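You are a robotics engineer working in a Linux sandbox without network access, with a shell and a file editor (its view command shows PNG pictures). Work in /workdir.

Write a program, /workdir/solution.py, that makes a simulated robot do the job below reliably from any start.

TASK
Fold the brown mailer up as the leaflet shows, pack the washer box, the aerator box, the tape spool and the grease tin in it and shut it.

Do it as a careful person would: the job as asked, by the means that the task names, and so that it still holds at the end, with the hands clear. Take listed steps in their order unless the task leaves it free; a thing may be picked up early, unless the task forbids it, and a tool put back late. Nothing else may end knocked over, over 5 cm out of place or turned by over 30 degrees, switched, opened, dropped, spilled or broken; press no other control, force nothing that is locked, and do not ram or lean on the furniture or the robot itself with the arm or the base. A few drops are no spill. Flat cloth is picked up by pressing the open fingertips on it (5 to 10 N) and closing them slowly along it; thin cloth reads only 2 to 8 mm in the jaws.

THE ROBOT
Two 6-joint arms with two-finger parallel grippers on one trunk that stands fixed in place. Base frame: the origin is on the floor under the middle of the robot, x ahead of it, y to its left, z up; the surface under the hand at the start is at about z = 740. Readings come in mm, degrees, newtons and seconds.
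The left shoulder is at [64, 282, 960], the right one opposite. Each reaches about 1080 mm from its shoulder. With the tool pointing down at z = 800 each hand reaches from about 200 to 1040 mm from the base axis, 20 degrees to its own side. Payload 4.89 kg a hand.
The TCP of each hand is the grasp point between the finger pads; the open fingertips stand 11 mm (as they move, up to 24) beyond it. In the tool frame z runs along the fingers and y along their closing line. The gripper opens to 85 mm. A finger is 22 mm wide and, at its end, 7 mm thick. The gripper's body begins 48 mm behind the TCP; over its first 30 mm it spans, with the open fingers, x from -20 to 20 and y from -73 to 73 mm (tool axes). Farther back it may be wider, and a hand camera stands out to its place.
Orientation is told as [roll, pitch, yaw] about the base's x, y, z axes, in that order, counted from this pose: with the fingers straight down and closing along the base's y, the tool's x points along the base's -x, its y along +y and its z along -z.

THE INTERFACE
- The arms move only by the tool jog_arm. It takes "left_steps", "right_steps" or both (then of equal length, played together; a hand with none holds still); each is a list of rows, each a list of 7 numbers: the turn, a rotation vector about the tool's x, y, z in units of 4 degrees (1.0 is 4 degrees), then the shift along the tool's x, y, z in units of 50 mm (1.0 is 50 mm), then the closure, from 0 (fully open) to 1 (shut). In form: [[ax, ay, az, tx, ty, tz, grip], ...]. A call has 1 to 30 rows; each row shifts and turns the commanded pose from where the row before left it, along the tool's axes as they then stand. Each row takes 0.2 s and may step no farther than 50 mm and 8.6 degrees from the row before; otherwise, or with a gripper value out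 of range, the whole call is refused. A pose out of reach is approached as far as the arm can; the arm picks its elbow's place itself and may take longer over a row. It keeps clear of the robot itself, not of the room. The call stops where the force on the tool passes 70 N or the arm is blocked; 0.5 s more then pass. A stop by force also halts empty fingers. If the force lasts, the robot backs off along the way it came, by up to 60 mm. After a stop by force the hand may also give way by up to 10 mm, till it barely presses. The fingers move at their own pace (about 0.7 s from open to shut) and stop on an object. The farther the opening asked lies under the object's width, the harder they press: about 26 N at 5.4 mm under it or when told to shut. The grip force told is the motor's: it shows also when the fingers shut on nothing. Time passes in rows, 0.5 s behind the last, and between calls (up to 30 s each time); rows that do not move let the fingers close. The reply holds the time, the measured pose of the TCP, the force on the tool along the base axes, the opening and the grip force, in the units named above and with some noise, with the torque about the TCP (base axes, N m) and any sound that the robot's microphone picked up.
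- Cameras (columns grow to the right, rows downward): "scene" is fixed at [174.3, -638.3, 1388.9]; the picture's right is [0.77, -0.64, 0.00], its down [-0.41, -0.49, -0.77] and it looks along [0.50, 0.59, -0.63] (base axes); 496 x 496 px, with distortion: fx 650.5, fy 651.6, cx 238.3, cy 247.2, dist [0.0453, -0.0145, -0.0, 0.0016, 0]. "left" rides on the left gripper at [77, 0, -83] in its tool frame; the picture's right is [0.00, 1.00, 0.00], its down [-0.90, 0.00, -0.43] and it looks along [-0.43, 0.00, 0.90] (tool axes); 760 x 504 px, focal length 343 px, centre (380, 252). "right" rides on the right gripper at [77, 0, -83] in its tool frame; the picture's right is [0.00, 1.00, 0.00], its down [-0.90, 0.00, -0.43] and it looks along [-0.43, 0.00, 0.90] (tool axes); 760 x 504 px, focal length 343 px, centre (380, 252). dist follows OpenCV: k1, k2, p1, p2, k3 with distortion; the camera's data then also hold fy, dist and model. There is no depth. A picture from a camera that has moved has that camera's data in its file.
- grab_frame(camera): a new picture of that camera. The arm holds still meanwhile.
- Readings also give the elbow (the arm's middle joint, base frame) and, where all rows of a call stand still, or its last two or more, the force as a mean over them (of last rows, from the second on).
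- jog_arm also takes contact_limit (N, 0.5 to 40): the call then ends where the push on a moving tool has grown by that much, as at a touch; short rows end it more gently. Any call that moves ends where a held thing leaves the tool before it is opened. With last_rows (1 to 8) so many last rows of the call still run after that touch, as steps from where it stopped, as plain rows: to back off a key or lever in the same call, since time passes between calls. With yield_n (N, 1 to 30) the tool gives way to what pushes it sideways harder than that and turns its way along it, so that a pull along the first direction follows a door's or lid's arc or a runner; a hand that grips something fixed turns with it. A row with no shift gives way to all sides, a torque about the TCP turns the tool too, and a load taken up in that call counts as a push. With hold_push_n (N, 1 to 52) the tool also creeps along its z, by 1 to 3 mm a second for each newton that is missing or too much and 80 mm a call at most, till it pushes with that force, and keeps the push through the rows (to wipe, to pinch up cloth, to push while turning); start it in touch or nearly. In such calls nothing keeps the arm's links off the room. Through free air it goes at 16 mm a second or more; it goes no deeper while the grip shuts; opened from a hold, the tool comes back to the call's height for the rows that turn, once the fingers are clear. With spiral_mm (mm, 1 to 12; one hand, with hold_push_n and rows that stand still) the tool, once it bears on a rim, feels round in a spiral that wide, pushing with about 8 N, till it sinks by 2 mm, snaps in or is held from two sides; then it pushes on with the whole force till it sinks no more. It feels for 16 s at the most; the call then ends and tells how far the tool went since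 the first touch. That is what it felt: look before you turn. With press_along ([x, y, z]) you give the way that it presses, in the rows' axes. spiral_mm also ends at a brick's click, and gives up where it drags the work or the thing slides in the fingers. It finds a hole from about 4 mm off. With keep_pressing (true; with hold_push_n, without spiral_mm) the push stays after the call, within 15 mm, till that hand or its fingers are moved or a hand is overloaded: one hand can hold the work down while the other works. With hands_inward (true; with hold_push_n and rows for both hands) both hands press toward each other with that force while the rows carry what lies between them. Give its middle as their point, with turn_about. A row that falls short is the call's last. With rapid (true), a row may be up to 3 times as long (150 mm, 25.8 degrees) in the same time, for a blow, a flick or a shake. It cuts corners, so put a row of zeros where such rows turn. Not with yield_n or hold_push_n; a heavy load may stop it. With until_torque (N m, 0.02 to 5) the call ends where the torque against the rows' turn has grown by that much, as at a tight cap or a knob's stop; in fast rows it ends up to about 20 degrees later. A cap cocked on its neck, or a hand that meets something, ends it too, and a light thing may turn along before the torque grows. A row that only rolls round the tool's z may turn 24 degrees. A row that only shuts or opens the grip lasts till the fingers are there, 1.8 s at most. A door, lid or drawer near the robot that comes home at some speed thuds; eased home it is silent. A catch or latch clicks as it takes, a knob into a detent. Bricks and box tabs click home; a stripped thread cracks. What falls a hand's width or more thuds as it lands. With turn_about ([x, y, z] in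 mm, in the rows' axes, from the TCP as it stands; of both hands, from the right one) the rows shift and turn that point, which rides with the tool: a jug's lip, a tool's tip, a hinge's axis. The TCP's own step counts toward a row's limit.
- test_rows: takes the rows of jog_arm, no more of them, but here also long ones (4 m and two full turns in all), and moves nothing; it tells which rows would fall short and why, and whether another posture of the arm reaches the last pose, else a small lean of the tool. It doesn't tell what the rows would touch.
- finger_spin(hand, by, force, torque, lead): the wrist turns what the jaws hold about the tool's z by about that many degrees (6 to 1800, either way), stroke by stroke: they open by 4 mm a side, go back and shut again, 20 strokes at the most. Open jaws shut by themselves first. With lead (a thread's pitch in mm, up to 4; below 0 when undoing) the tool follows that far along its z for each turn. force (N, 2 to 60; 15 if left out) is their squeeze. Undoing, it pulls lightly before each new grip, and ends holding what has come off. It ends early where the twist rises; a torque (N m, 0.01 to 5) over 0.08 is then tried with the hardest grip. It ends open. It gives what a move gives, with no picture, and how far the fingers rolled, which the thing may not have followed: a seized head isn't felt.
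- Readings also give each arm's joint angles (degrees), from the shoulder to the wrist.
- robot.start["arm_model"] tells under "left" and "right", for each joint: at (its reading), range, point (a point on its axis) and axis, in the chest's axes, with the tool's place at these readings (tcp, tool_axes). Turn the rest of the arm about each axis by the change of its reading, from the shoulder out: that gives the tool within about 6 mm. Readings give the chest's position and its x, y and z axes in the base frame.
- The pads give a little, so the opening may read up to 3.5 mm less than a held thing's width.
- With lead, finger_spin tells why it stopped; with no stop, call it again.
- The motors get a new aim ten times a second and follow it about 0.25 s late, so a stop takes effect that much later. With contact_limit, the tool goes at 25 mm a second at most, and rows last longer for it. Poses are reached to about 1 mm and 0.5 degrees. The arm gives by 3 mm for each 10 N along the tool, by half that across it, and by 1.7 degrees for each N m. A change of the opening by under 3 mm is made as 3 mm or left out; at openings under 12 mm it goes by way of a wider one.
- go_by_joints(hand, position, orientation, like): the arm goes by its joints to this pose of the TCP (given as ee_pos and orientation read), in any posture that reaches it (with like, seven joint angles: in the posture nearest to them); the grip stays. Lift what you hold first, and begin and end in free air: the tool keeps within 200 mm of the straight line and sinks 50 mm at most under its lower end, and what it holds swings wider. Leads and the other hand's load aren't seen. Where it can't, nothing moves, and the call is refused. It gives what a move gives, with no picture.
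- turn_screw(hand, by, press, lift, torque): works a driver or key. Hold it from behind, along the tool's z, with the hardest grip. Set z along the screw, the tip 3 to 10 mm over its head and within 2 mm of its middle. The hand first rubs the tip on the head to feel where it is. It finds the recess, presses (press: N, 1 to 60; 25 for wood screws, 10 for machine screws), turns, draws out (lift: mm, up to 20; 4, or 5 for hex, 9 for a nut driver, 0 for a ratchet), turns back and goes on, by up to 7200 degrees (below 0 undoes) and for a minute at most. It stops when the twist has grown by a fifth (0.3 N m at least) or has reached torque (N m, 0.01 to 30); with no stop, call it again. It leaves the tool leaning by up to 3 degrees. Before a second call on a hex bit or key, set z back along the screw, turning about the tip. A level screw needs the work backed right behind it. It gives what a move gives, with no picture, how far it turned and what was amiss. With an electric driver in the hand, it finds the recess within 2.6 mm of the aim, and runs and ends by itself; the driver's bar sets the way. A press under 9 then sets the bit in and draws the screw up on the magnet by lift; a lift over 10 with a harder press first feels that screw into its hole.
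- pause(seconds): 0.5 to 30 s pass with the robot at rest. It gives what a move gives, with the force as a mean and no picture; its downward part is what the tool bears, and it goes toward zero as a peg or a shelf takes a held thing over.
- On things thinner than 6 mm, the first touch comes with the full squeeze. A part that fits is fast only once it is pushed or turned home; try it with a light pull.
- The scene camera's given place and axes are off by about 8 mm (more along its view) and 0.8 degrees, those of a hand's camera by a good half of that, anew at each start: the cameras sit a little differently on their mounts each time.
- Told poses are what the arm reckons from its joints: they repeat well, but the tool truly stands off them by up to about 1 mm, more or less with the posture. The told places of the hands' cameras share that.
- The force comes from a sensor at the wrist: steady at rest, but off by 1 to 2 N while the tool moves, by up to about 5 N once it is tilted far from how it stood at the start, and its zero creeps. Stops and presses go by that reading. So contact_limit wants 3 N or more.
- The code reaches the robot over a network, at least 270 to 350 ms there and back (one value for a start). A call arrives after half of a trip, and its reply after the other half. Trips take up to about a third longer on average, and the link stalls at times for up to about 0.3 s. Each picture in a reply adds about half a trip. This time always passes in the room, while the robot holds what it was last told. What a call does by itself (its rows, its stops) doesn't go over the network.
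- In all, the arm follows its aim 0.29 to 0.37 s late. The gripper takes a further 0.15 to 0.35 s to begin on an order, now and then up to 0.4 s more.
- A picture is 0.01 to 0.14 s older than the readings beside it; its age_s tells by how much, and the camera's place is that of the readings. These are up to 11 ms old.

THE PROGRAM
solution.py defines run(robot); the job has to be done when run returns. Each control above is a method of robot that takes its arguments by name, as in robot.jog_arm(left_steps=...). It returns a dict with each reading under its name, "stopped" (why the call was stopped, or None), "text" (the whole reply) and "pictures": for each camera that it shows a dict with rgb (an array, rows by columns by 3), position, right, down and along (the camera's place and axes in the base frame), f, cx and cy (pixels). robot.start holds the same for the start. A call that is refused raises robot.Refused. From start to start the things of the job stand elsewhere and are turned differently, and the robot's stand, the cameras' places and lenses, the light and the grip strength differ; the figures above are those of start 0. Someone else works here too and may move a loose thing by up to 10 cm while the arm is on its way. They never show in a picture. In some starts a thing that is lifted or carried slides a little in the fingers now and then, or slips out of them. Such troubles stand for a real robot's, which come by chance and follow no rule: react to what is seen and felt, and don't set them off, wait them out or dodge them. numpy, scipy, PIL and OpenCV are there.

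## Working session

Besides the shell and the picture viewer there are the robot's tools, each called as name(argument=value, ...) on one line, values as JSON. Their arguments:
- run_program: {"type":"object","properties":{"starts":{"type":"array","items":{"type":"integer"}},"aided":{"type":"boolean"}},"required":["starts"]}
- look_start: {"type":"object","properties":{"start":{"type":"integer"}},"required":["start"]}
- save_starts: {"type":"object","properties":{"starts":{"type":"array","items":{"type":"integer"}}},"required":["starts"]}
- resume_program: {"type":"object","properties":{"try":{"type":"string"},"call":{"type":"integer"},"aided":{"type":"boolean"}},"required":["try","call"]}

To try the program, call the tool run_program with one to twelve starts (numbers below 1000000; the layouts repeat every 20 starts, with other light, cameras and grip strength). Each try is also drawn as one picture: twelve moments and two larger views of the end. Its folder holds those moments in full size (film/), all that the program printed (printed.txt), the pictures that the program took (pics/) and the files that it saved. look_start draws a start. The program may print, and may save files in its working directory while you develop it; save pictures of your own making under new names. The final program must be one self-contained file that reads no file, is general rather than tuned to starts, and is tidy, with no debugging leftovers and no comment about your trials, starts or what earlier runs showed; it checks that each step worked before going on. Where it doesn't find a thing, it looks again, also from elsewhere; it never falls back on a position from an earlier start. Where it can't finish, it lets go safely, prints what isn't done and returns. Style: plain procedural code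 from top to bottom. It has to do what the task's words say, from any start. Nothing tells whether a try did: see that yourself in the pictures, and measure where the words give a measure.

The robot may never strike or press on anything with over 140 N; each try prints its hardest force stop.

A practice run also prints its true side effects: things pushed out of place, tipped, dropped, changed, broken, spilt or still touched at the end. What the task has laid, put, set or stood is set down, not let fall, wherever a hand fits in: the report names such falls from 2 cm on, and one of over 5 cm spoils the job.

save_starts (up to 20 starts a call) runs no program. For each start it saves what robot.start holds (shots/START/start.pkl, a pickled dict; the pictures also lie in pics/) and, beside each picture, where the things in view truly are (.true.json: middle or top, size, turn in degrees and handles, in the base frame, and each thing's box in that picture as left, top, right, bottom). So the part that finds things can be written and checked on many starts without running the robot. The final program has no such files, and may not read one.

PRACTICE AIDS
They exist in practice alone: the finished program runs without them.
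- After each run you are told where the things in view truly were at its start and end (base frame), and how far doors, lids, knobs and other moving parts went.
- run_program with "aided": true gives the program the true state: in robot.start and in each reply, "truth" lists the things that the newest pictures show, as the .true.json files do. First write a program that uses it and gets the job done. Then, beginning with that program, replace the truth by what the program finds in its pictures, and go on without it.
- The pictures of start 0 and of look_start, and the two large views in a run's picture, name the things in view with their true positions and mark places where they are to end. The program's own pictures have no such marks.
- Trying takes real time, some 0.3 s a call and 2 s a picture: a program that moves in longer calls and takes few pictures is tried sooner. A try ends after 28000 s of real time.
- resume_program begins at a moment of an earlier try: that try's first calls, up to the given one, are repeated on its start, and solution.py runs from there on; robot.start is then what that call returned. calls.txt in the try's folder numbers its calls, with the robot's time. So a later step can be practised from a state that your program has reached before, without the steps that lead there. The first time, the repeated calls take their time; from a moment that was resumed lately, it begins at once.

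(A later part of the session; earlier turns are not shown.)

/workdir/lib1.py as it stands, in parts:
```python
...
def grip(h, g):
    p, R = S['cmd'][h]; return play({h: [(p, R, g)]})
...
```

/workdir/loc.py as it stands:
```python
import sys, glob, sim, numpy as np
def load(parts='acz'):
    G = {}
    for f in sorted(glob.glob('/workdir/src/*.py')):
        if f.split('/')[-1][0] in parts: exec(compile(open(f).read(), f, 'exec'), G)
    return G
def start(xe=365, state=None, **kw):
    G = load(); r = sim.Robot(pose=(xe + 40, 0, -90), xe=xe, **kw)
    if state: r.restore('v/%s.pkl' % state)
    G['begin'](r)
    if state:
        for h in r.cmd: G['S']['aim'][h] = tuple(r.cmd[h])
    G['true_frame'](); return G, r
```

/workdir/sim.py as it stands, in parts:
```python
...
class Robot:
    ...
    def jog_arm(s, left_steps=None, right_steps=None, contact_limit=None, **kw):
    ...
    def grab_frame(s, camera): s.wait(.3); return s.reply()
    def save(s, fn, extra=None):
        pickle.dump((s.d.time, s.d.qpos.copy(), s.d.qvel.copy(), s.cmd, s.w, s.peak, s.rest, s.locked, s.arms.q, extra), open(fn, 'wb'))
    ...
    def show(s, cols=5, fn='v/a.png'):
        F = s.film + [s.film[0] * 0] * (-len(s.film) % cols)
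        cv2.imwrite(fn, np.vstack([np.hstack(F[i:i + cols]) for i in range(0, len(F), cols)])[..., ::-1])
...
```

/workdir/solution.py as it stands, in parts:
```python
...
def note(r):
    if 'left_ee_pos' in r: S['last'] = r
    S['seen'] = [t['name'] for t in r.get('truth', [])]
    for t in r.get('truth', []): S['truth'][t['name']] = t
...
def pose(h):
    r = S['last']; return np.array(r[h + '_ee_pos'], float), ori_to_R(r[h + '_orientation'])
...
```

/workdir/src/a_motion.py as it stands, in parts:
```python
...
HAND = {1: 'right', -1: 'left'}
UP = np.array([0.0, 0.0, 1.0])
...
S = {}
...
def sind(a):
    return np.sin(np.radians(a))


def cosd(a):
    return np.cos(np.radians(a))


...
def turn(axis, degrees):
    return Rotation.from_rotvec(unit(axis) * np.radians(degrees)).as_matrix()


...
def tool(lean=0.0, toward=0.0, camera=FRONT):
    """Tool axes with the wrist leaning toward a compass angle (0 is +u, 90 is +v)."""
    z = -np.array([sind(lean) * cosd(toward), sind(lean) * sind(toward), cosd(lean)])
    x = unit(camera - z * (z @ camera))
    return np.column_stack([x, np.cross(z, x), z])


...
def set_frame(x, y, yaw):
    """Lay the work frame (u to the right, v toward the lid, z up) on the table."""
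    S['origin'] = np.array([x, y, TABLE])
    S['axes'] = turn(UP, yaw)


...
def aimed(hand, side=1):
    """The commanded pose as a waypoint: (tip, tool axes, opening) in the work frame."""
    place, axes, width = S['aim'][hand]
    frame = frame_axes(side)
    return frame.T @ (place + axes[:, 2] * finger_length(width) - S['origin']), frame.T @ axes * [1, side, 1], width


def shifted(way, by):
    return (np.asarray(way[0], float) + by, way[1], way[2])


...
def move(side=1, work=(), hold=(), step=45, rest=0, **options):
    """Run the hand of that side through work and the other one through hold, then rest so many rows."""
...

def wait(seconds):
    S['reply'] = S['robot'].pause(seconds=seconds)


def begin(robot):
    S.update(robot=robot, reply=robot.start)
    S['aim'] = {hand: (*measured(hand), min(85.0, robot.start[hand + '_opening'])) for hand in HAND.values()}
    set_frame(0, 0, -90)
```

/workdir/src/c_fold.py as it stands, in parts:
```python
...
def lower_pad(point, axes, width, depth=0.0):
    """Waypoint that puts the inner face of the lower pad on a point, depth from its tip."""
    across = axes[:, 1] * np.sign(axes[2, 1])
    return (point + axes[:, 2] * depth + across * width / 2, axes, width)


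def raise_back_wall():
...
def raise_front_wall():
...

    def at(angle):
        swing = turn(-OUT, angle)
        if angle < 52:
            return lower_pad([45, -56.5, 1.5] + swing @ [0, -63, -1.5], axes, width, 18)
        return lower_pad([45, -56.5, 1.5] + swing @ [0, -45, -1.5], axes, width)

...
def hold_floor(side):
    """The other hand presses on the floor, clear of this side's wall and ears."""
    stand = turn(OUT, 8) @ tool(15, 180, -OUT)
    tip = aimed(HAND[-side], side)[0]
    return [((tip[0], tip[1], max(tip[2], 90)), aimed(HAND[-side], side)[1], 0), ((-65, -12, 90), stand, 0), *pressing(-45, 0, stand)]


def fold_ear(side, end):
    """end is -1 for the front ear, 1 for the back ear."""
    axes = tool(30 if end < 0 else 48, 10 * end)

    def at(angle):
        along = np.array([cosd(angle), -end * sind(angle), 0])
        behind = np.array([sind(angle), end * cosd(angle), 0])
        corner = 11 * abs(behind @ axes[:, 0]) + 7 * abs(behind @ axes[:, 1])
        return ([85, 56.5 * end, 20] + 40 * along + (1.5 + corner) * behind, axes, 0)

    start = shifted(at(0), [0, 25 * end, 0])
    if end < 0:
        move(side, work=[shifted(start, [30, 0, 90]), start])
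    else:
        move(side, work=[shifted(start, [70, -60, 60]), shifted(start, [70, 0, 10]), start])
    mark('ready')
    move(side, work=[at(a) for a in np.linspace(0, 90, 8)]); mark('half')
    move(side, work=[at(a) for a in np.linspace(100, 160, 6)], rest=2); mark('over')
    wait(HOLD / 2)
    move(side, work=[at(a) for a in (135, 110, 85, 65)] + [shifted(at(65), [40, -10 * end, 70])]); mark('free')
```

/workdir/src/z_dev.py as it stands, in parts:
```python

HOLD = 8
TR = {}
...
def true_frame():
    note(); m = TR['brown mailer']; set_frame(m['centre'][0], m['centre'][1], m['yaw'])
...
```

```bash
cd /workdir && python3 - <<'EOF'
s=open('src/c_fold.py').read()
s=s.replace("""    axes = tool(30 if end < 0 else 48, 10 * end)

    def at(angle):
""","""
    def at(angle):
        axes = tool(32, -10) if end < 0 else tool(48, np.interp(angle, [20, 150], [10, -28]))
""")
s+='''

def lift_side_wall(side):
    """Go under the wall's overhanging front edge and bend it up, so that a finger fits under its end."""
    axes = tool(38, -90, OUT)

    def at(angle):
        return lower_pad([88.3 + 92 * cosd(angle) + 11, -55, 92 * sind(angle)], axes, 85, 17)

    start = shifted(at(0), [0, -22, -10])
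    move(side, work=[shifted(start, 100 * UP), start]); mark('ready')
    move(side, work=[shifted(at(0), -10 * UP)], step=15); mark('under')
    move(side, work=[at(a) for a in np.linspace(0, 55, 7)], rest=1); mark('lifted')
    move(side, work=[at(35), at(20), shifted(at(20), [0, -35, 0]), shifted(at(20), [70, -45, 60])]); mark('free')


def roll_side_wall(side):
    def behind(angle, radius, lean):
        point = [88.3, 0, 1.5] + turn([0, -1, 0], angle) @ [radius, 0, -1.5]
        return (point + 7 * np.array([cosd(lean), 0, -sind(lean)]) * np.interp(angle, [40, 90], [0, 0]), tool(lean), 0)

    def around(height, lean, width, gap=0.0):
        return lower_pad(np.array([89.8 + gap, 0, height]), tool(lean) if lean else tool(.01), width)

    start = behind(7, 116, 52)
    move(side, work=[shifted(start, [50, -30, 70]), shifted(start, [50, 0, 2]), start]); mark('ready')
    move(side, work=[behind(a, np.interp(a, [50, 90], [116, 80]), np.interp(a, [20, 60], [52, 60])) for a in np.linspace(12, 88, 10)]); mark('up')
    move(side, work=[around(42, 60, 0)]); mark('down')
    move(side, work=[around(42, 60, 70)], rest=3); mark('open')
    move(side, work=[around(42, 30, 62)]); mark('30')
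    move(side, work=[around(38, 5, 50)]); mark('5')
    move(side, work=[around(28, 0, 36)], rest=2); mark('0')
    move(side, work=[around(24, 0, 22), around(24, 0, 14), around(24, 0, 5, -2)], rest=5); mark('shut')
    move(side, work=[around(24, 0, 24, 6)], rest=4); mark('open')
    move(side, work=[around(100, 0, 24, 6)]); mark('free')
'''
open('src/c_fold.py','w').write(s)
EOF
cat > t2.py <<'EOF'
import loc
G, r = loc.start(305, 'fw'); G['ARMS'] = False; G['VIEW'].update(az=-35, el=35, dist=650)
mark=G['mark']; G['mark']=lambda *a,**k: None
for s in (1,-1):
    G['move'](s, work=[G['shifted'](G['aimed'](G['HAND'][s],s),[0,0,90]), G['CLEAR']]); G['move'](s, hold=G['hold_floor'](s))
    G['fold_ear'](s, -1); mark('e'); G['fold_ear'](s, 1); mark('e')
r.save('v/e4.pkl')
EOF
cat > t3.py <<'EOF'
import loc
G, r = loc.start(305, 'e4'); G['ARMS'] = False; G['VIEW'].update(az=10, el=20, dist=600, at=(-80,0,70))
G['lift_side_wall'](-1); G['roll_side_wall'](-1); r.save('v/s1.pkl'); r.show(5)
EOF
python3 t2.py; python3 t3.py
```

```text
 72.2 e        lF[-0 -0 25]e8 BW=81 FW=82 L=3 RFE=89 | -0 0 y-0.0 t0
         L:box-LLW 0, L:coupler-1-FW 1, L:pad-1-base 26, L:pad1-base 11, R:follower1-RFE 1, R:pad1-RFE 2
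 85.6 e        lF[-0 -0 25]e8 BW=81 FW=82 L=3 RBE=87 RFE=89 | -0 0 y-0.0 t0
         L:driver1-LLW 1, L:pad-1-base 25, L:pad1-base 2, R:link-1-RFE 4, R:link1-RFE 4, R:pad1-RBE 2
106.8 e        rF[0 -0 25]e8 BW=81 FW=82 LFE=90 L=3 RBE=87 RFE=89 | -0 1 y-0.0 t0
         L:follower-1-LFE 0, L:pad-1-base 14, L:pad-1-LFE 2, R:coupler1-FW 1, R:pad-1-base 2, R:pad1-base 26
120.2 e        rF[0 -0 25]e8 BW=81 FW=82 LBE=87 LFE=90 L=3 RBE=87 RFE=89 | -0 1 y-0.0 t0
         L:link-1-LFE 4, L:link1-LFE 6, L:pad-1-LBE 2, R:driver-1-RLW 0, R:pad-1-base 2, R:pad1-base 25
124.8 ready    rF[0 -0 25]e8 BW=81 FW=82 LBE=87 LFE=90 L=3 RBE=87 RFE=89 | -0 0 y0.0 t0
         R:pad-1-base 2, R:pad1-base 25
126.1 under    rF[0 -0 25]e8 BW=81 FW=82 LBE=87 LFE=90 L=3 RBE=87 RFE=89 | -0 0 y0.0 t0
         R:pad-1-base 2, R:pad1-base 25
128.6 lifted   lF[-1 -2 -2]e1 rF[0 0 25]e8 BW=81 FW=82 LBE=87 LFE=90 LIW=2 LOW=52 LWT=3 L=3 RBE=87 RFE=89 | 0 -0 y0.0 t0
         L:pad-1-LIW 2, R:pad-1-base 2, R:pad1-base 25
130.7 free     rF[0 0 25]e8 BW=81 FW=82 LBE=87 LFE=90 LOW=22 L=3 RBE=87 RFE=89 | 0 -0 y0.0 t0
         L:pad-1-LIW 2, R:pad-1-base 2, R:pad1-base 25
135.4 ready    rF[0 0 25]e8 BW=81 FW=82 LBE=87 LFE=90 LOW=22 L=3 RBE=87 RFE=89 | 0 -0 y0.0 t0
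         R:pad-1-base 2, R:pad1-base 25
138.3 up       rF[0 0 25]e8 BW=81 FW=82 LBE=89 LFE=90 LIW=2 LOW=88 LWT=3 L=3 RBE=87 RFE=89 | 0 -0 y0.0 t0
         L:follower-1-LIW 1, L:pad-1-LIW 1, R:pad-1-base 2, R:pad1-base 25
139.4 down     lF[-5 -0 1]e2 rF[0 0 25]e8 BW=81 FW=82 LBE=96 LFE=97 LOW=91 L=3 RBE=87 RFE=89 | 0 -0 y0.0 t0
         L:pad-1-LIW 1, L:pad-1-LOW 3, L:pad-1-LWT 6, R:pad-1-base 2, R:pad1-base 25
141.9 open     lF[-23 0 -5]e8 rF[14 -0 51]e18 BW=79 FW=80 LBE=128 LFE=136 LOW=94 L=3 RBE=87 RFE=89 ROW=16 | 6 -0 y0.0 t16
         L:pad-1-LOW 19, R:pad-1-base 16, R:pad1-base 42
143.6 30       lF[-3 -0 1]e1 rF[6 0 25]e9 BW=58 FW=59 LBE=124 LFE=124 LIW=11 LOW=100 LWT=58 L=2 RBE=87 RFE=89 | 1 -0 y0.0 t0
         L:pad-1-LIW 7, L:pad-1-LOW 15, L:pad-1-LWT 17, R:pad-1-base 13, R:pad1-base 37
145.1 5        lF[10 0 57]e19 rF[5 0 25]e8 BW=58 FW=60 LBE=125 LFE=126 LIW=54 LOW=104 LWT=29 L=2 RBE=87 RFE=89 ROW=3 | 2 -0 y0.0 t0
         L:pad-1-LIW 31, R:pad-1-base 2, R:pad1-base 25
146.6 0        lF[34 0 95]e34 rF[2 0 25]e8 BW=58 FW=60 LBE=125 LFE=126 LIW=64 LOW=104 LWT=22 L=2 RBE=87 RFE=89 ROW=3 | 1 0 y0.0 t0
         L:pad-1-LIW 51, R:pad-1-base 2, R:pad1-base 25
147.6 shut     lF[1 0 23]e0 rF[1 0 25]e8 BW=58 FW=57 LBE=125 LFE=134 LIW=50 LOW=102 LWT=33 L=2 RBE=87 RFE=89 | 0 0 y0.0 t0 STOP force
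         L:pad-1-LIW 55, L:pad1-LOW 10, L:pad1-LWT 11, R:pad-1-base 2, R:pad1-base 25
148.8 open     lF[3 0 15]e0 rF[1 0 25]e8 BW=57 FW=60 LBE=121 LFE=123 LIW=46 LOW=100 LWT=37 L=2 RBE=87 RFE=89 | 0 0 y0.0 t0 STOP force
         L:pad-1-LIW 57, L:pad1-LWT 17, R:pad-1-base 2, R:pad1-base 25
149.9 free     lF[-0 0 -2]e6 rF[1 0 25]e8 BW=81 FW=82 LBE=97 LFE=97 LIW=34 LOW=79 LWT=32 L=3 RBE=87 RFE=89 | 0 0 y0.0 t0
         L:pad-1-LIW 6, R:pad-1-base 2, R:pad1-base 25
```

View /workdir/v/a.png

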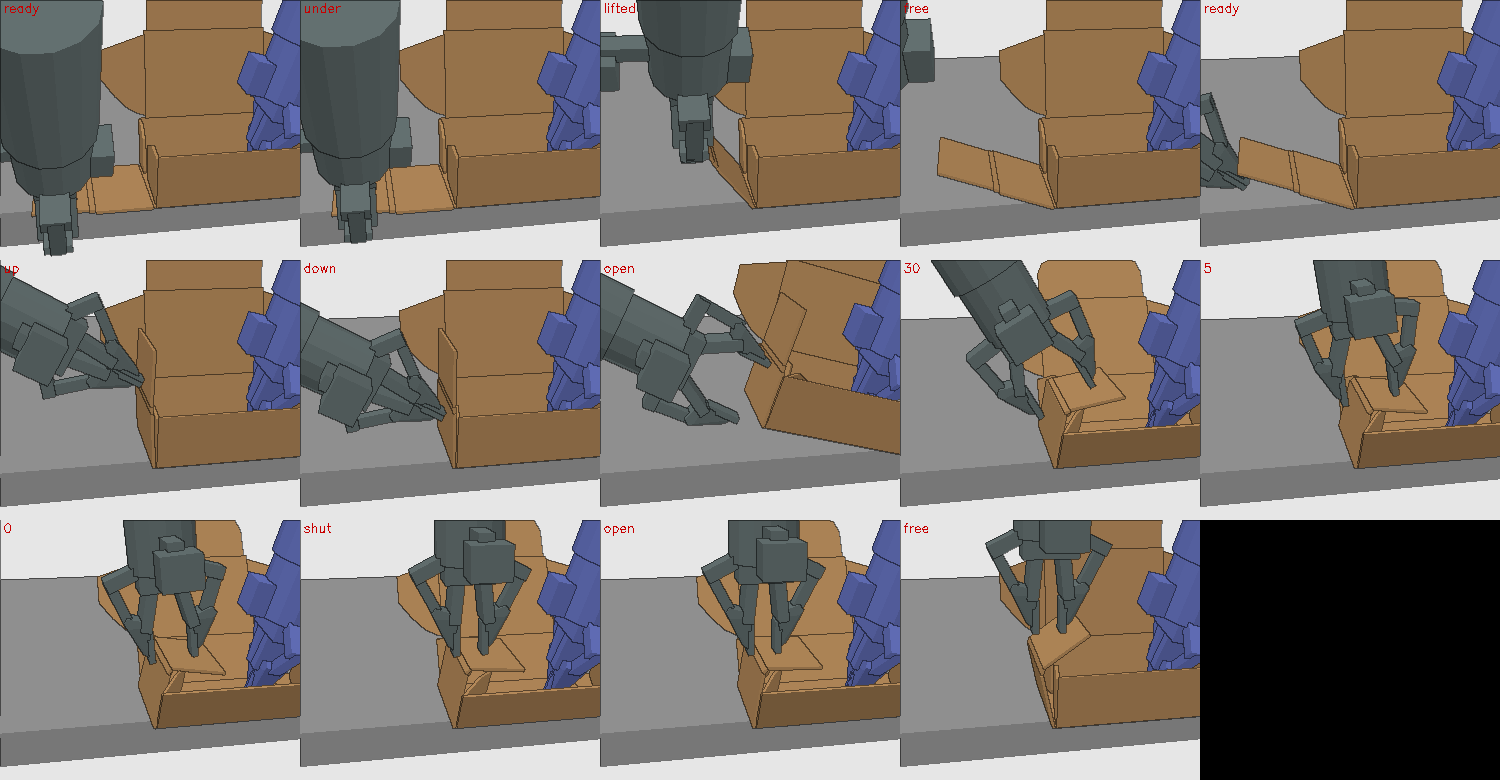

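```bash
cd /workdir && python3 - <<'EOF'
s=open('src/c_fold.py').read()
s=s[:s.index("def roll_side_wall")]
s=s.replace("for a in np.linspace(100, 160, 6)]","for a in np.linspace(100, EAR_TOP, 6)]")
s+='''def roll_side_wall(side):
    width = 50

    def behind(angle):
        point = [88.3, 0, 1.5] + turn([0, -1, 0], angle) @ [np.interp(angle, [45, 76], [116, 82]), 0, -1.5]
        return (point, tool(np.interp(angle, [20, 60], [52, 60])), 0)

    def astride(height, lean, opening, gap=1.0):
        axes = tool(lean)
        return (np.array([89.8 + gap, 0, height]) + opening / 2 * np.array([-cosd(lean), 0, sind(lean)]), axes, opening)

    start = behind(7)
    move(side, work=[shifted(start, [50, -30, 70]), shifted(start, [50, 0, 2]), start]); mark('ready')
    move(side, work=[behind(a) for a in np.linspace(12, 76, 9)]); mark('up')
    grip(side, width); mark('open')
    move(side, work=[astride(48, 60, width, 7)], step=10); mark('60')
    move(side, work=[astride(46, 40, width, 6), astride(44, 20, width, 3)]); mark('20')
    move(side, work=[astride(40, 0, width)]); mark('0')
    move(side, work=[astride(28, 0, width)], step=6); mark('down')
    move(side, work=[astride(np.interp(w, [16, 50], [22, 28]), 0, w, 2) for w in np.linspace(46, 18, 8)], rest=1); mark('closing')
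    move(side, work=[astride(22, 0, 18, 4.1)]); grip(side, 0); mark('shut')
    grip(side, 22); mark('open')
    move(side, work=[shifted(aimed(HAND[side], side), 80 * UP)]); mark('free')
'''
open('src/c_fold.py','w').write(s)
s=open('src/a_motion.py').read()
s=s.replace('''def wait(seconds):''','''def grip(side, width):
    """Change the opening while the TCP stands still; gives the opening reached."""
    hand = HAND[side]
    S['aim'][hand] = (*S['aim'][hand][:2], width)
    S['reply'] = S['robot'].jog_arm(**{hand + '_steps': [[0.0] * 6 + [1 - width / 85]]})
    return S['reply'][hand + '_opening']


def wait(seconds):''')
open('src/a_motion.py','w').write(s)
EOF
sed -i 's/^HOLD = 8/HOLD = 8; EAR_TOP = 152/' src/z_dev.py; python3 t2.py | tail -2; python3 t3.py | tail -22
```

```text
120.2 e        rF[0 -0 25]e8 BW=81 FW=82 LBE=83 LFE=85 L=3 RBE=83 RFE=85 | -0 1 y-0.0 t0
         L:link-1-LFE 2, L:link1-LFE 3, L:pad-1-LBE 2, R:driver-1-RLW 0, R:pad-1-base 2, R:pad1-base 25
135.4 ready    rF[0 0 25]e8 BW=81 FW=82 LBE=83 LFE=85 LOW=22 L=3 RBE=83 RFE=85 | 0 -0 y0.0 t0
         R:pad-1-base 2, R:pad1-base 25
138.1 up       lF[-1 0 -1]e1 rF[0 0 25]e8 BW=80 FW=82 LBE=86 LFE=87 LIW=2 LOW=77 LWT=3 L=3 RBE=83 RFE=85 | 0 -0 y0.0 t0
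         L:follower-1-LIW 0, L:pad-1-LIW 1, R:pad-1-base 2, R:pad1-base 25
140.0 open     lF[-1 0 -2]e1 rF[0 0 25]e8 BW=80 FW=82 LBE=88 LFE=88 LIW=4 LOW=83 LWT=5 L=3 RBE=83 RFE=85 | 0 -0 y0.0 t0
         L:pad-1-LIW 1, R:pad-1-base 2, R:pad1-base 25
141.7 60       lF[-3 -0 2]e1 rF[0 0 25]e8 BW=81 FW=82 LBE=97 LFE=98 LIW=11 LOW=91 LWT=20 L=3 RBE=83 RFE=85 | 0 -0 y0.0 t0
         L:pad-1-LIW 3, R:pad-1-base 2, R:pad1-base 25
143.8 20       lF[-2 0 3]e1 rF[0 0 25]e8 BW=82 FW=82 LBE=103 LFE=102 LIW=40 LOW=91 LWT=60 L=3 RBE=83 RFE=85 | 0 -0 y0.0 t0
         L:pad-1-LIW 5, R:pad-1-base 2, R:pad1-base 25
145.3 0        rF[0 0 25]e8 BW=84 FW=84 LBE=92 LFE=92 LIW=61 LOW=89 LWT=64 L=3 RBE=83 RFE=85 | 0 -0 y0.0 t0
         L:pad-1-LIW 3, L:pad1-LOW 0, R:pad-1-base 2, R:pad1-base 25
146.6 down     rF[0 0 25]e8 BW=84 FW=84 LBE=91 LFE=91 LIW=73 LOW=89 LWT=62 L=3 RBE=83 RFE=85 | 0 -0 y0.0 t0
         L:pad-1-LIW 2, L:pad1-LOW 1, R:pad-1-base 2, R:pad1-base 25
149.3 closing  lF[4 -0 1]e1 rF[0 -0 25]e8 BW=85 FW=85 LBE=89 LFE=89 LIW=107 LOW=89 LWT=62 L=3 RBE=83 RFE=85 | 0 -0 y0.0 t0
         L:pad-1-LIW 2, L:pad1-LOW 2, R:pad-1-base 2, R:pad1-base 25
152.3 shut     lF[0 0 5]e2 rF[-0 1 25]e8 BW=88 FW=88 LBE=90 LFE=90 LIW=90 LOW=90 LWT=90 L=3 RBE=83 RFE=85 | 0 -0 y0.0 t0 NOTE sound: click
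         L:box-LLW 0, L:box-lid 1, L:link-1-LIW 438, L:link-1-LWT 520, L:link1-LOW 711, L:link1-LWT 68, L:pad-1-LIW 15, L:pad1-LOW 17, R:coupler1-FW 5, R:pad-1-base 3, R:pad1-base 26
154.2 open     rF[-0 1 25]e8 BW=88 FW=88 LBE=90 LFE=90 LIW=90 LOW=90 LWT=90 L=3 RBE=83 RFE=85 | 0 -0 y0.0 t0
         L:link-1-LIW 6, L:link-1-LWT 29, L:link1-LOW 9, L:link1-LWT 28, L:pad-1-LIW 8, L:pad1-LOW 8, R:coupler1-FW 2, R:pad-1-base 2, R:pad1-base 24
155.5 free     rF[-0 1 25]e8 BW=88 FW=88 LBE=90 LFE=90 LIW=90 LOW=90 LWT=90 L=3 RBE=83 RFE=85 | 0 -0 y0.0 t0
         L:box-TF 0, R:coupler1-FW 2, R:pad-1-base 2, R:pad1-base 24
```

View /workdir/v/a.png

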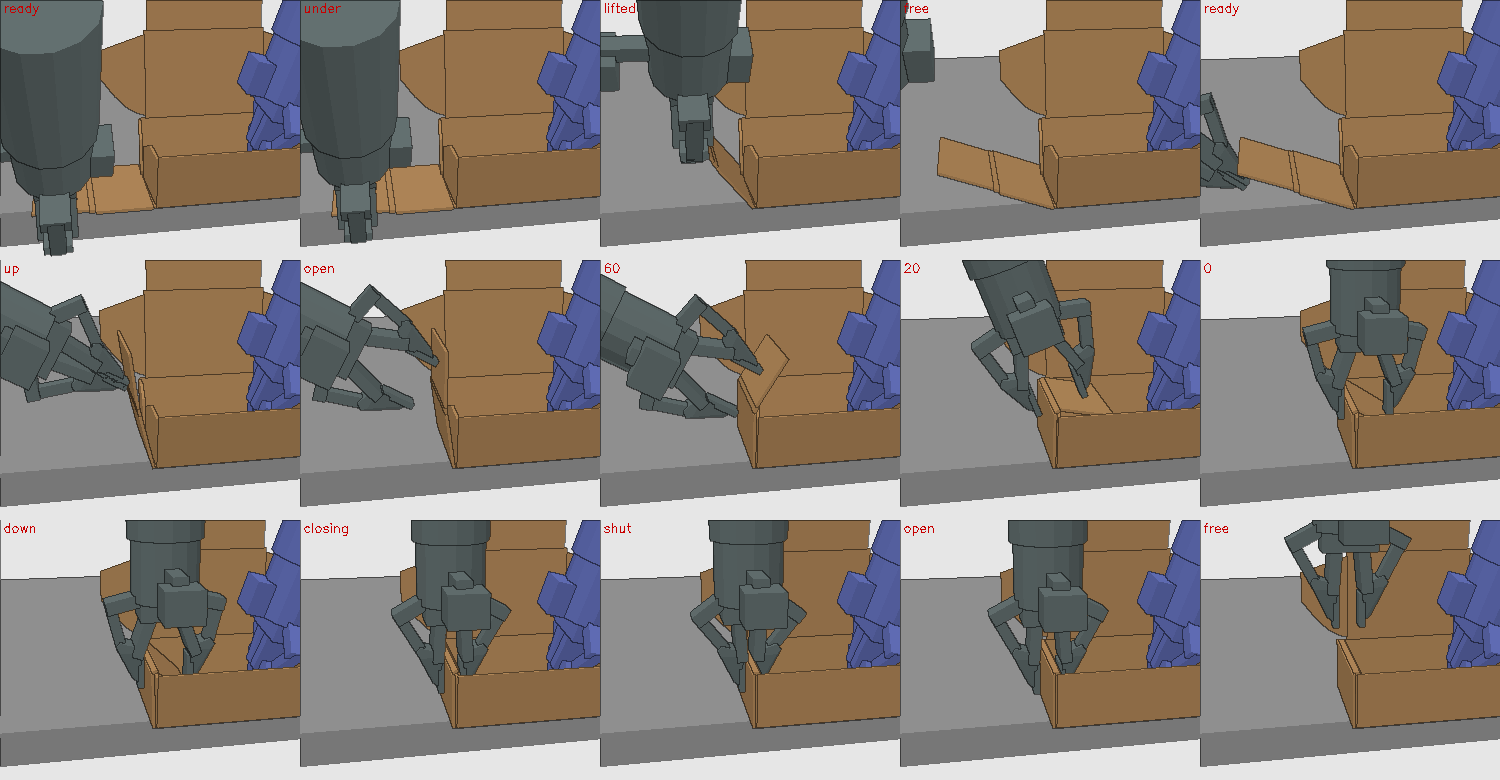

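```bash
cd /workdir && cat > src/b_slide.py <<'EOF'

# ------------------------------------------------------- placing the blank

def cage_and_slide(start, goal, diagonal):
    """Trap the blank between fingertips set in two opposite corners and lead it to goal.

    Poses are (x, y, yaw). With diagonal 1 the corners are the back one of +u and the front one of -u.
    """
    set_frame(0, 0, 0)
    middle = turn(UP, (start[2] + goal[2]) / 2)
    camera = min((np.array(c, float) for c in ((1, 0, 0), (-1, 0, 0), (0, 1, 0), (0, -1, 0))), key=lambda c: (middle @ c)[0])
    corner = np.array([140 + (11 if camera[0] else 7), diagonal * (59 + (7 if camera[0] else 11)), 0])
    if (middle @ corner)[1] > 0:
        corner = -corner

    def at(sign, pose, slack, height):
        axes = turn(UP, pose[2])
        return ([pose[0], pose[1], height] + axes @ (corner + slack * np.sign(corner)) * sign, axes @ tool(camera=camera), 0)

    start, goal = np.array(start, float), np.array(goal, float)
    count = int(np.ceil(max(1, (np.hypot(*(goal - start)[:2]) + 2.9 * abs(goal[2] - start[2])) / 14)))
    ease = np.cumsum(np.minimum(np.minimum(np.arange(count + 3) + 1, count + 3 - np.arange(count + 3)), 4.0))
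    right, left = ([at(sign, start, 7, 70), at(sign, start, 7, 8)] for sign in (1, -1))
    move(work=right, hold=left)
    right, left = ([(*at(sign, start, 7, -1.5), 5), (*at(sign, start, 0.8, -1.5), 4)]
                   + [at(sign, start + (goal - start) * part, 0.8, -1.5) for part in ease / ease[-1]] for sign in (1, -1))
    move(work=right, hold=left); mark('slid')
    right, left = ([at(sign, goal, 4, 0), at(sign, goal, 6, 70)] for sign in (1, -1))
    move(work=right, hold=left)
EOF
cat > r1.py <<'EOF'
def ang(n): note(); return TR['brown mailer ' + n]['now']
def run(robot):
    begin(robot); note(); m = TR['brown mailer']; xe = 365
    set_frame(xe + 40, 0, -90)
    move(hold=[((0, 170, 250), tool(25, 90), 85)], work=[((300, 0, 200), tool(), 0)])
    S['reply'].update(truth=robot.grab_frame(camera='left')['truth']); print(len(note()))
    move(hold=[((-200, 100, 150), tool(), 0)])
    cage_and_slide((*m['centre'][:2], m['yaw']), (xe + 40, 0, -90), -1)
    set_frame(xe + 40, 0, -90); mark('placed')
    if np.hypot(*(np.array(TR['brown mailer']['centre'][:2]) - S['origin'][:2])) > 4: return
    raise_back_wall()
    if ang('back wall') < 60: return
    raise_front_wall()
    if ang('front wall') < 60: return
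    for s in (1, -1):
        move(s, work=[shifted(aimed(HAND[s], s), 90 * UP), CLEAR]); true_frame(); move(s, hold=hold_floor(s))
        for end in (-1, 1):
            fold_ear(s, end)
            if ang(HAND[s] + (' front ear' if end < 0 else ' back ear')) < 55: return
    lift_side_wall(-1)
    if ang('left outer wall') < 12: return
    roll_side_wall(-1)
    robot.grab_frame(camera='left'); robot.grab_frame(camera='scene')
EOF
cat > mk.sh <<'EOF'
cat src/[a-z]_*.py $1 > solution.py; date
EOF
sed -i 's/def load(parts=.acz.)/def load(parts="abcdefgz")/' loc.py
cat > t4.py <<'EOF'
import loc, sim
G = loc.load(); r = sim.Robot(pose=(521, 36, -84), xe=365); exec(open('r1.py').read(), G); G['ARMS']=True
G['run'](r)
EOF
sh mk.sh r1.py; python3 t4.py | grep -v '^ *[LR]:' | cut -c1-200 | awk 'NR<9 || /gap/' | grep -v 'gap 1000' | head -60
```

```text
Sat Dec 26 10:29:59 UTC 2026
17
 11.4 slid     lF[3 1 3]e2  | 411 0 y-88.2 t0
         gap 239 err 0 | l elbow<125 J4 73..150 J5 80..90 J6 3..22 step 12 low 223 x>296 | r elbow<142 J4 108..158 J5 90..90 J6 -2..24 step 7 low 223 x>160
 12.9 placed    | -0 6 y1.8 t0
         gap 248 err 0 | l elbow<124 J4 138..150 J5 90..90 J6 17..17 step 6 low 224 x>298 | r elbow<143 J4 142..158 J5 90..90 J6 24..24 step 8 low 224 x>155
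```

```bash
cd /workdir && cat > src/b_slide.py <<'EOF'

# ------------------------------------------------------- placing the blank

def slide_blank(start, goal, corners):
    """Set a fingertip in two of the corners between ears and side walls and lead the blank to goal.

    Poses are (x, y, yaw); a corner is given by the signs of its u and v.
    """
    set_frame(0, 0, 0)
    start, goal = np.array(start, float), np.array(goal, float)
    middle = turn(UP, (start[2] + goal[2]) / 2)
    camera = min((OUT, -OUT, FRONT, -FRONT), key=lambda c: (middle @ c)[0])
    reach = np.array([140, 59, 0]) + ([11, 7, 0] if camera[0] else [7, 11, 0])
    corners = sorted((np.array([*c, 0]) for c in corners), key=lambda c: (middle @ (c * reach))[1])

    def at(corner, pose, slack, height):
        axes = turn(UP, pose[2])
        return ([pose[0], pose[1], height] + axes @ ((reach + slack) * corner), axes @ tool(camera=camera), 0)

    count = int(np.ceil((np.hypot(*(goal - start)[:2]) + 2.9 * abs(goal[2] - start[2])) / 14)) + 4
    ease = np.cumsum([min(k + 1, count - k, 5) for k in range(count)])
    right, left = ([at(c, start, 7, 70), at(c, start, 7, 8)] for c in corners)
    move(work=right, hold=left)
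    right, left = ([(*at(c, start, 7, -1), 5), (*at(c, start, 0.3, -1), 4)]
                   + [at(c, start + (goal - start) * part, 0.3, -1) for part in ease / ease[-1]] for c in corners)
    move(work=right, hold=left); mark('slid')
    right, left = ([at(c, goal, 4, 0), at(c, goal, 6, 70)] for c in corners)
    move(work=right, hold=left)
EOF
sed -i "s/cage_and_slide((\*m\['centre'\]\[:2\], m\['yaw'\]), (xe + 40, 0, -90), -1)/slide_blank((*m['centre'][:2], m['yaw']), (xe + 40, 0, -90), ((1, 1), (-1, 1)))/" r1.py
sed -i "s/move(side, work=\[astride(22, 0, 18, 4.1)\])/move(side, work=[astride(28, 0, 18, 4.1)])/; s/np.interp(w, \[16, 50\], \[22, 28\])/28/" src/c_fold.py
sh mk.sh r1.py; python3 t4.py | grep -v '^ *[LR]:' | cut -c1-200 | awk 'NR<5 || /gap/' | grep -v 'gap 1000' | awk '{k=$0; if (k!=p) print; p=k}' | head -70
```

```text
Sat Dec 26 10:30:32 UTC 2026
17
 12.0 slid     lF[2 1 1]e1 rF[2 0 1]e1  | 406 2 y-90.0 t0
         gap 211 err 0 | l elbow<125 J4 73..150 J5 80..90 J6 3..22 step 12 low 223 x>295 | r elbow<130 J4 108..150 J5 90..90 J6 -2..18 step 8 low 223 x>218
 13.5 placed    | -2 1 y-0.0 t0
         gap 218 err 0 | l elbow<124 J4 138..150 J5 90..90 J6 17..17 step 6 low 224 x>298 | r elbow<124 J4 138..150 J5 90..90 J6 17..17 step 6 low 224 x>298
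         gap 223 err 0 | l elbow<147 J4 141..179 J5 72..86 J6 18..28 step 10 low 175 x>130 | r elbow<116 J4 66..130 J5 47..86 J6 19..33 step 8 low 104 x>346
         gap 334 err 0 | l elbow<147 J4 179..179 J5 72..72 J6 28..28 step 0 low 175 x>130 | r elbow<70 J4 78..86 J5 42..45 J6 35..40 step 3 low 104 x>642
         gap 326 err 0 | l elbow<148 J4 162..178 J5 45..72 J6 -5..28 step 11 low 146 x>130 | r elbow<70 J4 85..85 J5 42..42 J6 40..40 step 0 low 112 x>642
         gap 340 err 0 | l elbow<146 J4 173..173 J5 45..45 J6 -5..-5 step 0 low 146 x>223 | r elbow<82 J4 80..84 J5 42..42 J6 40..40 step 3 low 123 x>576
         gap 261 err 0 | l elbow<146 J4 173..173 J5 45..45 J6 -5..-5 step 0 low 146 x>223 | r elbow<132 J4 80..106 J5 40..42 J6 40..44 step 5 low 213 x>279
         gap 261 err 0 | l elbow<146 J4 173..173 J5 45..45 J6 -5..-5 step 0 low 146 x>223 | r elbow<132 J4 72..106 J5 40..50 J6 29..44 step 4 low 213 x>279
         gap 159 err 0 | l elbow<146 J4 165..170 J5 45..66 J6 -5..20 step 10 low 171 x>224 | r elbow<153 J4 76..202 J5 53..122 J6 -49..27 step 8 low 103 x>16
         gap 139 err 0 | l elbow<133 J4 169..169 J5 66..66 J6 20..20 step 0 low 176 x>244 | r elbow<141 J4 203..203 J5 120..121 J6 -42..-40 step 2 low 99 x>31
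         gap 87 err 0 | l elbow<133 J4 169..169 J5 66..66 J6 20..20 step 0 low 176 x>244 | r elbow<141 J4 191..201 J5 116..120 J6 -52..-42 step 2 low 109 x>42
         gap 94 err 0 | l elbow<133 J4 169..169 J5 66..66 J6 20..20 step 0 low 176 x>244 | r elbow<148 J4 183..193 J5 116..119 J6 -50..-45 step 7 low 155 x>39
         gap 190 err 0 | l elbow<136 J4 150..175 J5 66..80 J6 -65..20 step 7 low 176 x>188 | r elbow<161 J4 127..190 J5 58..117 J6 -49..10 step 16 low 179 x>39
         gap 143 err 0 | l elbow<135 J4 175..175 J5 80..80 J6 -63..-63 step 0 low 176 x>202 | r elbow<157 J4 182..186 J5 59..60 J6 9..15 step 2 low 173 x>126
         gap 108 err 0 | l elbow<135 J4 175..175 J5 80..80 J6 -63..-63 step 0 low 176 x>202 | r elbow<146 J4 183..185 J5 60..62 J6 16..22 step 1 low 165 x>178
         gap 117 err 0 | l elbow<135 J4 175..175 J5 80..80 J6 -63..-63 step 0 low 176 x>202 | r elbow<150 J4 156..184 J5 59..61 J6 3..20 step 13 low 167 x>171
         gap 225 err 0 | l elbow<135 J4 175..175 J5 80..80 J6 -63..-63 step 0 low 176 x>202 | r elbow<146 J4 124..146 J5 44..53 J6 -27..-8 step 11 low 156 x>214
         gap 167 err 0 | l elbow<135 J4 175..175 J5 80..80 J6 -63..-63 step 0 low 176 x>202 | r elbow<148 J4 145..194 J5 42..44 J6 -14..9 step 10 low 127 x>200
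         gap 121 err 0 | l elbow<135 J4 175..175 J5 80..80 J6 -63..-63 step 0 low 176 x>202 | r elbow<148 J4 201..225 J5 44..55 J6 13..31 step 7 low 73 x>179
         gap 132 err 0 | l elbow<135 J4 175..175 J5 80..80 J6 -63..-63 step 0 low 176 x>202 | r elbow<148 J4 148..220 J5 42..51 J6 -13..27 step 17 low 83 x>180
         gap 190 err 0 | l elbow<161 J4 127..188 J5 58..81 J6 -63..9 step 15 low 181 x>102 | r elbow<147 J4 146..175 J5 42..80 J6 -64..-13 step 7 low 175 x>187
         gap 143 err 0 | l elbow<157 J4 181..185 J5 59..60 J6 7..14 step 2 low 175 x>128 | r elbow<134 J4 175..175 J5 80..80 J6 -63..-63 step 0 low 175 x>201
         gap 108 err 0 | l elbow<146 J4 182..185 J5 60..61 J6 15..21 step 1 low 166 x>180 | r elbow<134 J4 175..175 J5 80..80 J6 -63..-63 step 0 low 175 x>201
         gap 117 err 0 | l elbow<150 J4 155..183 J5 58..61 J6 2..19 step 13 low 169 x>173 | r elbow<134 J4 175..175 J5 80..80 J6 -63..-63 step 0 low 175 x>201
         gap 225 err 0 | l elbow<145 J4 123..145 J5 44..53 J6 -28..-9 step 11 low 156 x>218 | r elbow<134 J4 175..175 J5 80..80 J6 -63..-63 step 0 low 175 x>201
         gap 167 err 0 | l elbow<147 J4 144..192 J5 42..44 J6 -15..8 step 10 low 129 x>203 | r elbow<134 J4 175..175 J5 80..80 J6 -63..-63 step 0 low 175 x>201
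         gap 121 err 0 | l elbow<148 J4 200..224 J5 44..54 J6 12..30 step 7 low 74 x>181 | r elbow<134 J4 175..175 J5 80..80 J6 -63..-63 step 0 low 175 x>201
         gap 132 err 0 | l elbow<148 J4 147..219 J5 42..50 J6 -14..26 step 18 low 85 x>181 | r elbow<134 J4 175..175 J5 80..80 J6 -63..-63 step 0 low 175 x>201
         gap 194 err 0 | l elbow<158 J4 146..239 J5 47..106 J6 -69..-17 step 12 low 77 x>69 | r elbow<134 J4 175..175 J5 80..80 J6 -63..-63 step 0 low 175 x>201
         gap 189 err 0 | l elbow<154 J4 235..237 J5 104..105 J6 -71..-70 step 2 low 76 x>80 | r elbow<134 J4 175..175 J5 80..80 J6 -63..-63 step 0 low 175 x>201
         gap 158 err 0 | l elbow<155 J4 205..233 J5 104..109 J6 -71..-65 step 5 low 86 x>90 | r elbow<134 J4 175..175 J5 80..80 J6 -63..-63 step 0 low 175 x>201
         gap 175 err 0 | l elbow<169 J4 215..227 J5 96..107 J6 -82..-67 step 10 low 118 x>40 | r elbow<134 J4 175..175 J5 80..80 J6 -63..-63 step 0 low 175 x>201
         gap 271 err 0 | l elbow<167 J4 115..201 J5 43..93 J6 -77..-33 step 14 low 136 x>50 | r elbow<134 J4 175..175 J5 80..80 J6 -63..-63 step 0 low 175 x>201
         gap 201 err 0 | l elbow<148 J4 132..150 J5 31..43 J6 -33..-19 step 6 low 146 x>218 | r elbow<134 J4 175..175 J5 80..80 J6 -63..-63 step 0 low 175 x>201
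         gap 201 err 0
         gap 172 err 0 | l elbow<147 J4 153..164 J5 30..31 J6 -16..-9 step 3 low 160 x>221 | r elbow<134 J4 175..175 J5 80..80 J6 -63..-63 step 0 low 175 x>201
         gap 105 err 0 | l elbow<146 J4 157..167 J5 37..71 J6 -3..20 step 7 low 183 x>220 | r elbow<134 J4 175..175 J5 80..80 J6 -63..-63 step 0 low 175 x>201
         gap 64 err 0 | l elbow<131 J4 144..153 J5 78..90 J6 23..30 step 6 low 249 x>231 | r elbow<134 J4 175..175 J5 80..80 J6 -63..-63 step 0 low 175 x>201
         gap 61 err 0 | l elbow<124 J4 145..146 J5 90..90 J6 30..30 step 1 low 249 x>238 | r elbow<134 J4 175..175 J5 80..80 J6 -63..-63 step 0 low 175 x>201
         gap 64 err 0 | l elbow<126 J4 146..146 J5 90..90 J6 28..29 step 0 low 250 x>236 | r elbow<134 J4 175..175 J5 80..80 J6 -63..-63 step 0 low 175 x>201
         gap 80 err 0 | l elbow<126 J4 146..146 J5 90..90 J6 28..28 step 0 low 253 x>235 | r elbow<134 J4 175..175 J5 80..80 J6 -63..-63 step 0 low 175 x>201
         gap 80 err 0
         gap 91 err 0 | l elbow<125 J4 132..139 J5 90..90 J6 28..28 step 7 low 293 x>235 | r elbow<134 J4 175..175 J5 80..80 J6 -63..-63 step 0 low 175 x>201
```

```bash
cd /workdir && sed -i 's/shifted(at(20), \[0, -35, 0\]), shifted(at(20), \[70, -45, 60\])\]/shifted(at(20), [0, -25, 0]), (shifted(at(20), [40, -25, 70])[0], tool(10, -45, unit([1, -1, 0])), 85)]/' src/c_fold.py && sh mk.sh r1.py
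```

```text
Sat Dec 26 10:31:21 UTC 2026
```

run_program(starts=[14], aided=true)

```text
start 14: the program crashed; ended at 15 s after 6 calls; force stops 0; side effects: parcel left back ear is still touched; parcel left side is still touched; picture: runs/014_start14/film.png
truly, at the start (base frame, mm): brown mailer middle [521.0, 36.0, 741.0], turned -84.0 degrees; washer box middle [528.0, 307.0, 749.0], turned -152.0 degrees; brown mailer inside top [525.0, 37.0, 743.0], turned -84.0 degrees; aerator box middle [674.0, -140.0, 749.0], turned -18.0 degrees; tape spool middle [753.0, 242.0, 748.0], turned -133.0 degrees; grease tin middle [483.0, -329.0, 748.0], turned -41.0 degrees; brown mailer right inner wall middle [541.0, -152.0, 741.0], turned to 0.0 degrees (shut 90.0, open 0.0); brown mailer right wall top middle [537.0, -118.0, 741.0], turned to 0.0 degrees (shut 90.0, open 0.0); brown mailer right outer wall middle [534.0, -83.0, 741.0], turned to -0.0 degrees (shut 90.0, open 0.0); brown mailer right front ear middle [446.0, -82.0, 741.0], turned to -0.0 degrees (shut 90.0, open 0.0); brown mailer right back ear middle [619.0, -64.0, 741.0], turned to 0.0 degrees (shut 90.0, open 0.0); brown mailer right lid wing middle [705.0, -45.0, 741.0], turned to 0.0 degrees (shut 90.0, open 0.0); brown mailer front wall middle [433.0, 27.0, 741.0], turned to 0.0 degrees (shut 90.0, open 0.0); brown mailer left lid wing middle [683.0, 155.0, 741.0], turned to 0.0 degrees (shut 90.0, open 0.0); brown mailer left inner wall middle [500.0, 224.0, 741.0], turned to 0.0 degrees (shut 90.0, open 0.0); brown mailer back wall middle [608.0, 46.0, 741.0], turned to -0.0 degrees (shut 90.0, open 0.0)
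truly, at the end (base frame, mm): brown mailer middle [407.0, 4.0, 742.0], turned -90.0 degrees; washer box middle [528.0, 307.0, 749.0], turned -152.0 degrees; brown mailer inside top [411.0, 4.0, 743.0], turned -90.0 degrees; aerator box middle [674.0, -140.0, 749.0], turned -18.0 degrees; tape spool middle [753.0, 242.0, 748.0], turned -133.0 degrees; grease tin middle [483.0, -329.0, 748.0], turned -41.0 degrees; brown mailer left back ear middle [493.0, 114.0, 742.0], turned to 0.0 degrees (shut 90.0, open 0.0); brown mailer right back ear middle [493.0, -106.0, 742.0], turned to 0.0 degrees (shut 90.0, open 0.0); brown mailer right wall top middle [407.0, -151.0, 742.0], turned to 0.1 degrees (shut 90.0, open 0.0); brown mailer left wall top middle [407.0, 159.0, 742.0], turned to 0.0 degrees (shut 90.0, open 0.0); brown mailer left outer wall middle [407.0, 124.0, 742.0], turned to -0.0 degrees (shut 90.0, open 0.0); brown mailer right outer wall middle [407.0, -116.0, 742.0], turned to -0.0 degrees (shut 90.0, open 0.0); brown mailer right inner wall middle [407.0, -185.0, 742.0], turned to 0.0 degrees (shut 90.0, open 0.0); brown mailer left inner wall middle [407.0, 193.0, 742.0], turned to 0.0 degrees (shut 90.0, open 0.0); brown mailer left lid wing middle [581.0, 104.0, 742.0], turned to 0.0 degrees (shut 90.0, open 0.0); brown mailer right lid wing middle [581.0, -96.0, 742.0], turned to 0.0 degrees (shut 90.0, open 0.0)
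truly, parts that move: brown mailer right inner wall turns from 90 (shut) to 0 (open) degrees: 0 at the start, 0 to 0 on the way, 0 at the end; brown mailer right wall top turns from 90 (shut) to 0 (open) degrees: 0 at the start, 0 to 0.1 on the way, 0.1 at the end; brown mailer right outer wall turns from 90 (shut) to 0 (open) degrees: -0 at the start, -0 to -0 on the way, -0 at the end; brown mailer right front ear turns from 90 (shut) to 0 (open) degrees: -0 at the start, -0 to -0 on the way, -0 at the end; brown mailer right back ear turns from 90 (shut) to 0 (open) degrees: 0 at the start, 0 to 0 on the way, 0 at the end; brown mailer right lid wing turns from 90 (shut) to 0 (open) degrees: 0 at the start, 0 to 0 on the way, 0 at the end; brown mailer front wall turns from 90 (shut) to 0 (open) degrees: 0 at the start, 0 to 0 on the way, 0 at the end; brown mailer left lid wing turns from 90 (shut) to 0 (open) degrees: 0 at the start, 0 to 0 on the way, 0 at the end
16
 14.7 slid     lF[2 1 3]e1 rF[3 1 4]e1  | 407 4 y-90.0 t0
Traceback (most recent call last):
  File "solution.py", line 332, in run
    slide_blank((*m['centre'][:2], m['yaw']), (xe + 40, 0, -90), ((1, 1), (-1, 1)))
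    ~~~~~~~~~~~^^^^^^^^^^^^^^^^^^^^^^^^^^^^^^^^^^^^^^^^^^^^^^^^^^^^^^^^^^^^^^^^^^^^
  File "solution.py", line 175, in slide_blank
    move(work=right, hold=left); mark('slid')
                                 ~~~~^^^^^^^^
  File "solution.py", line 320, in mark
    print('        ', S['robot'].contacts())
                      ~~~~~~~~~~~~~~~~~~~^^
Refused: no such method
```

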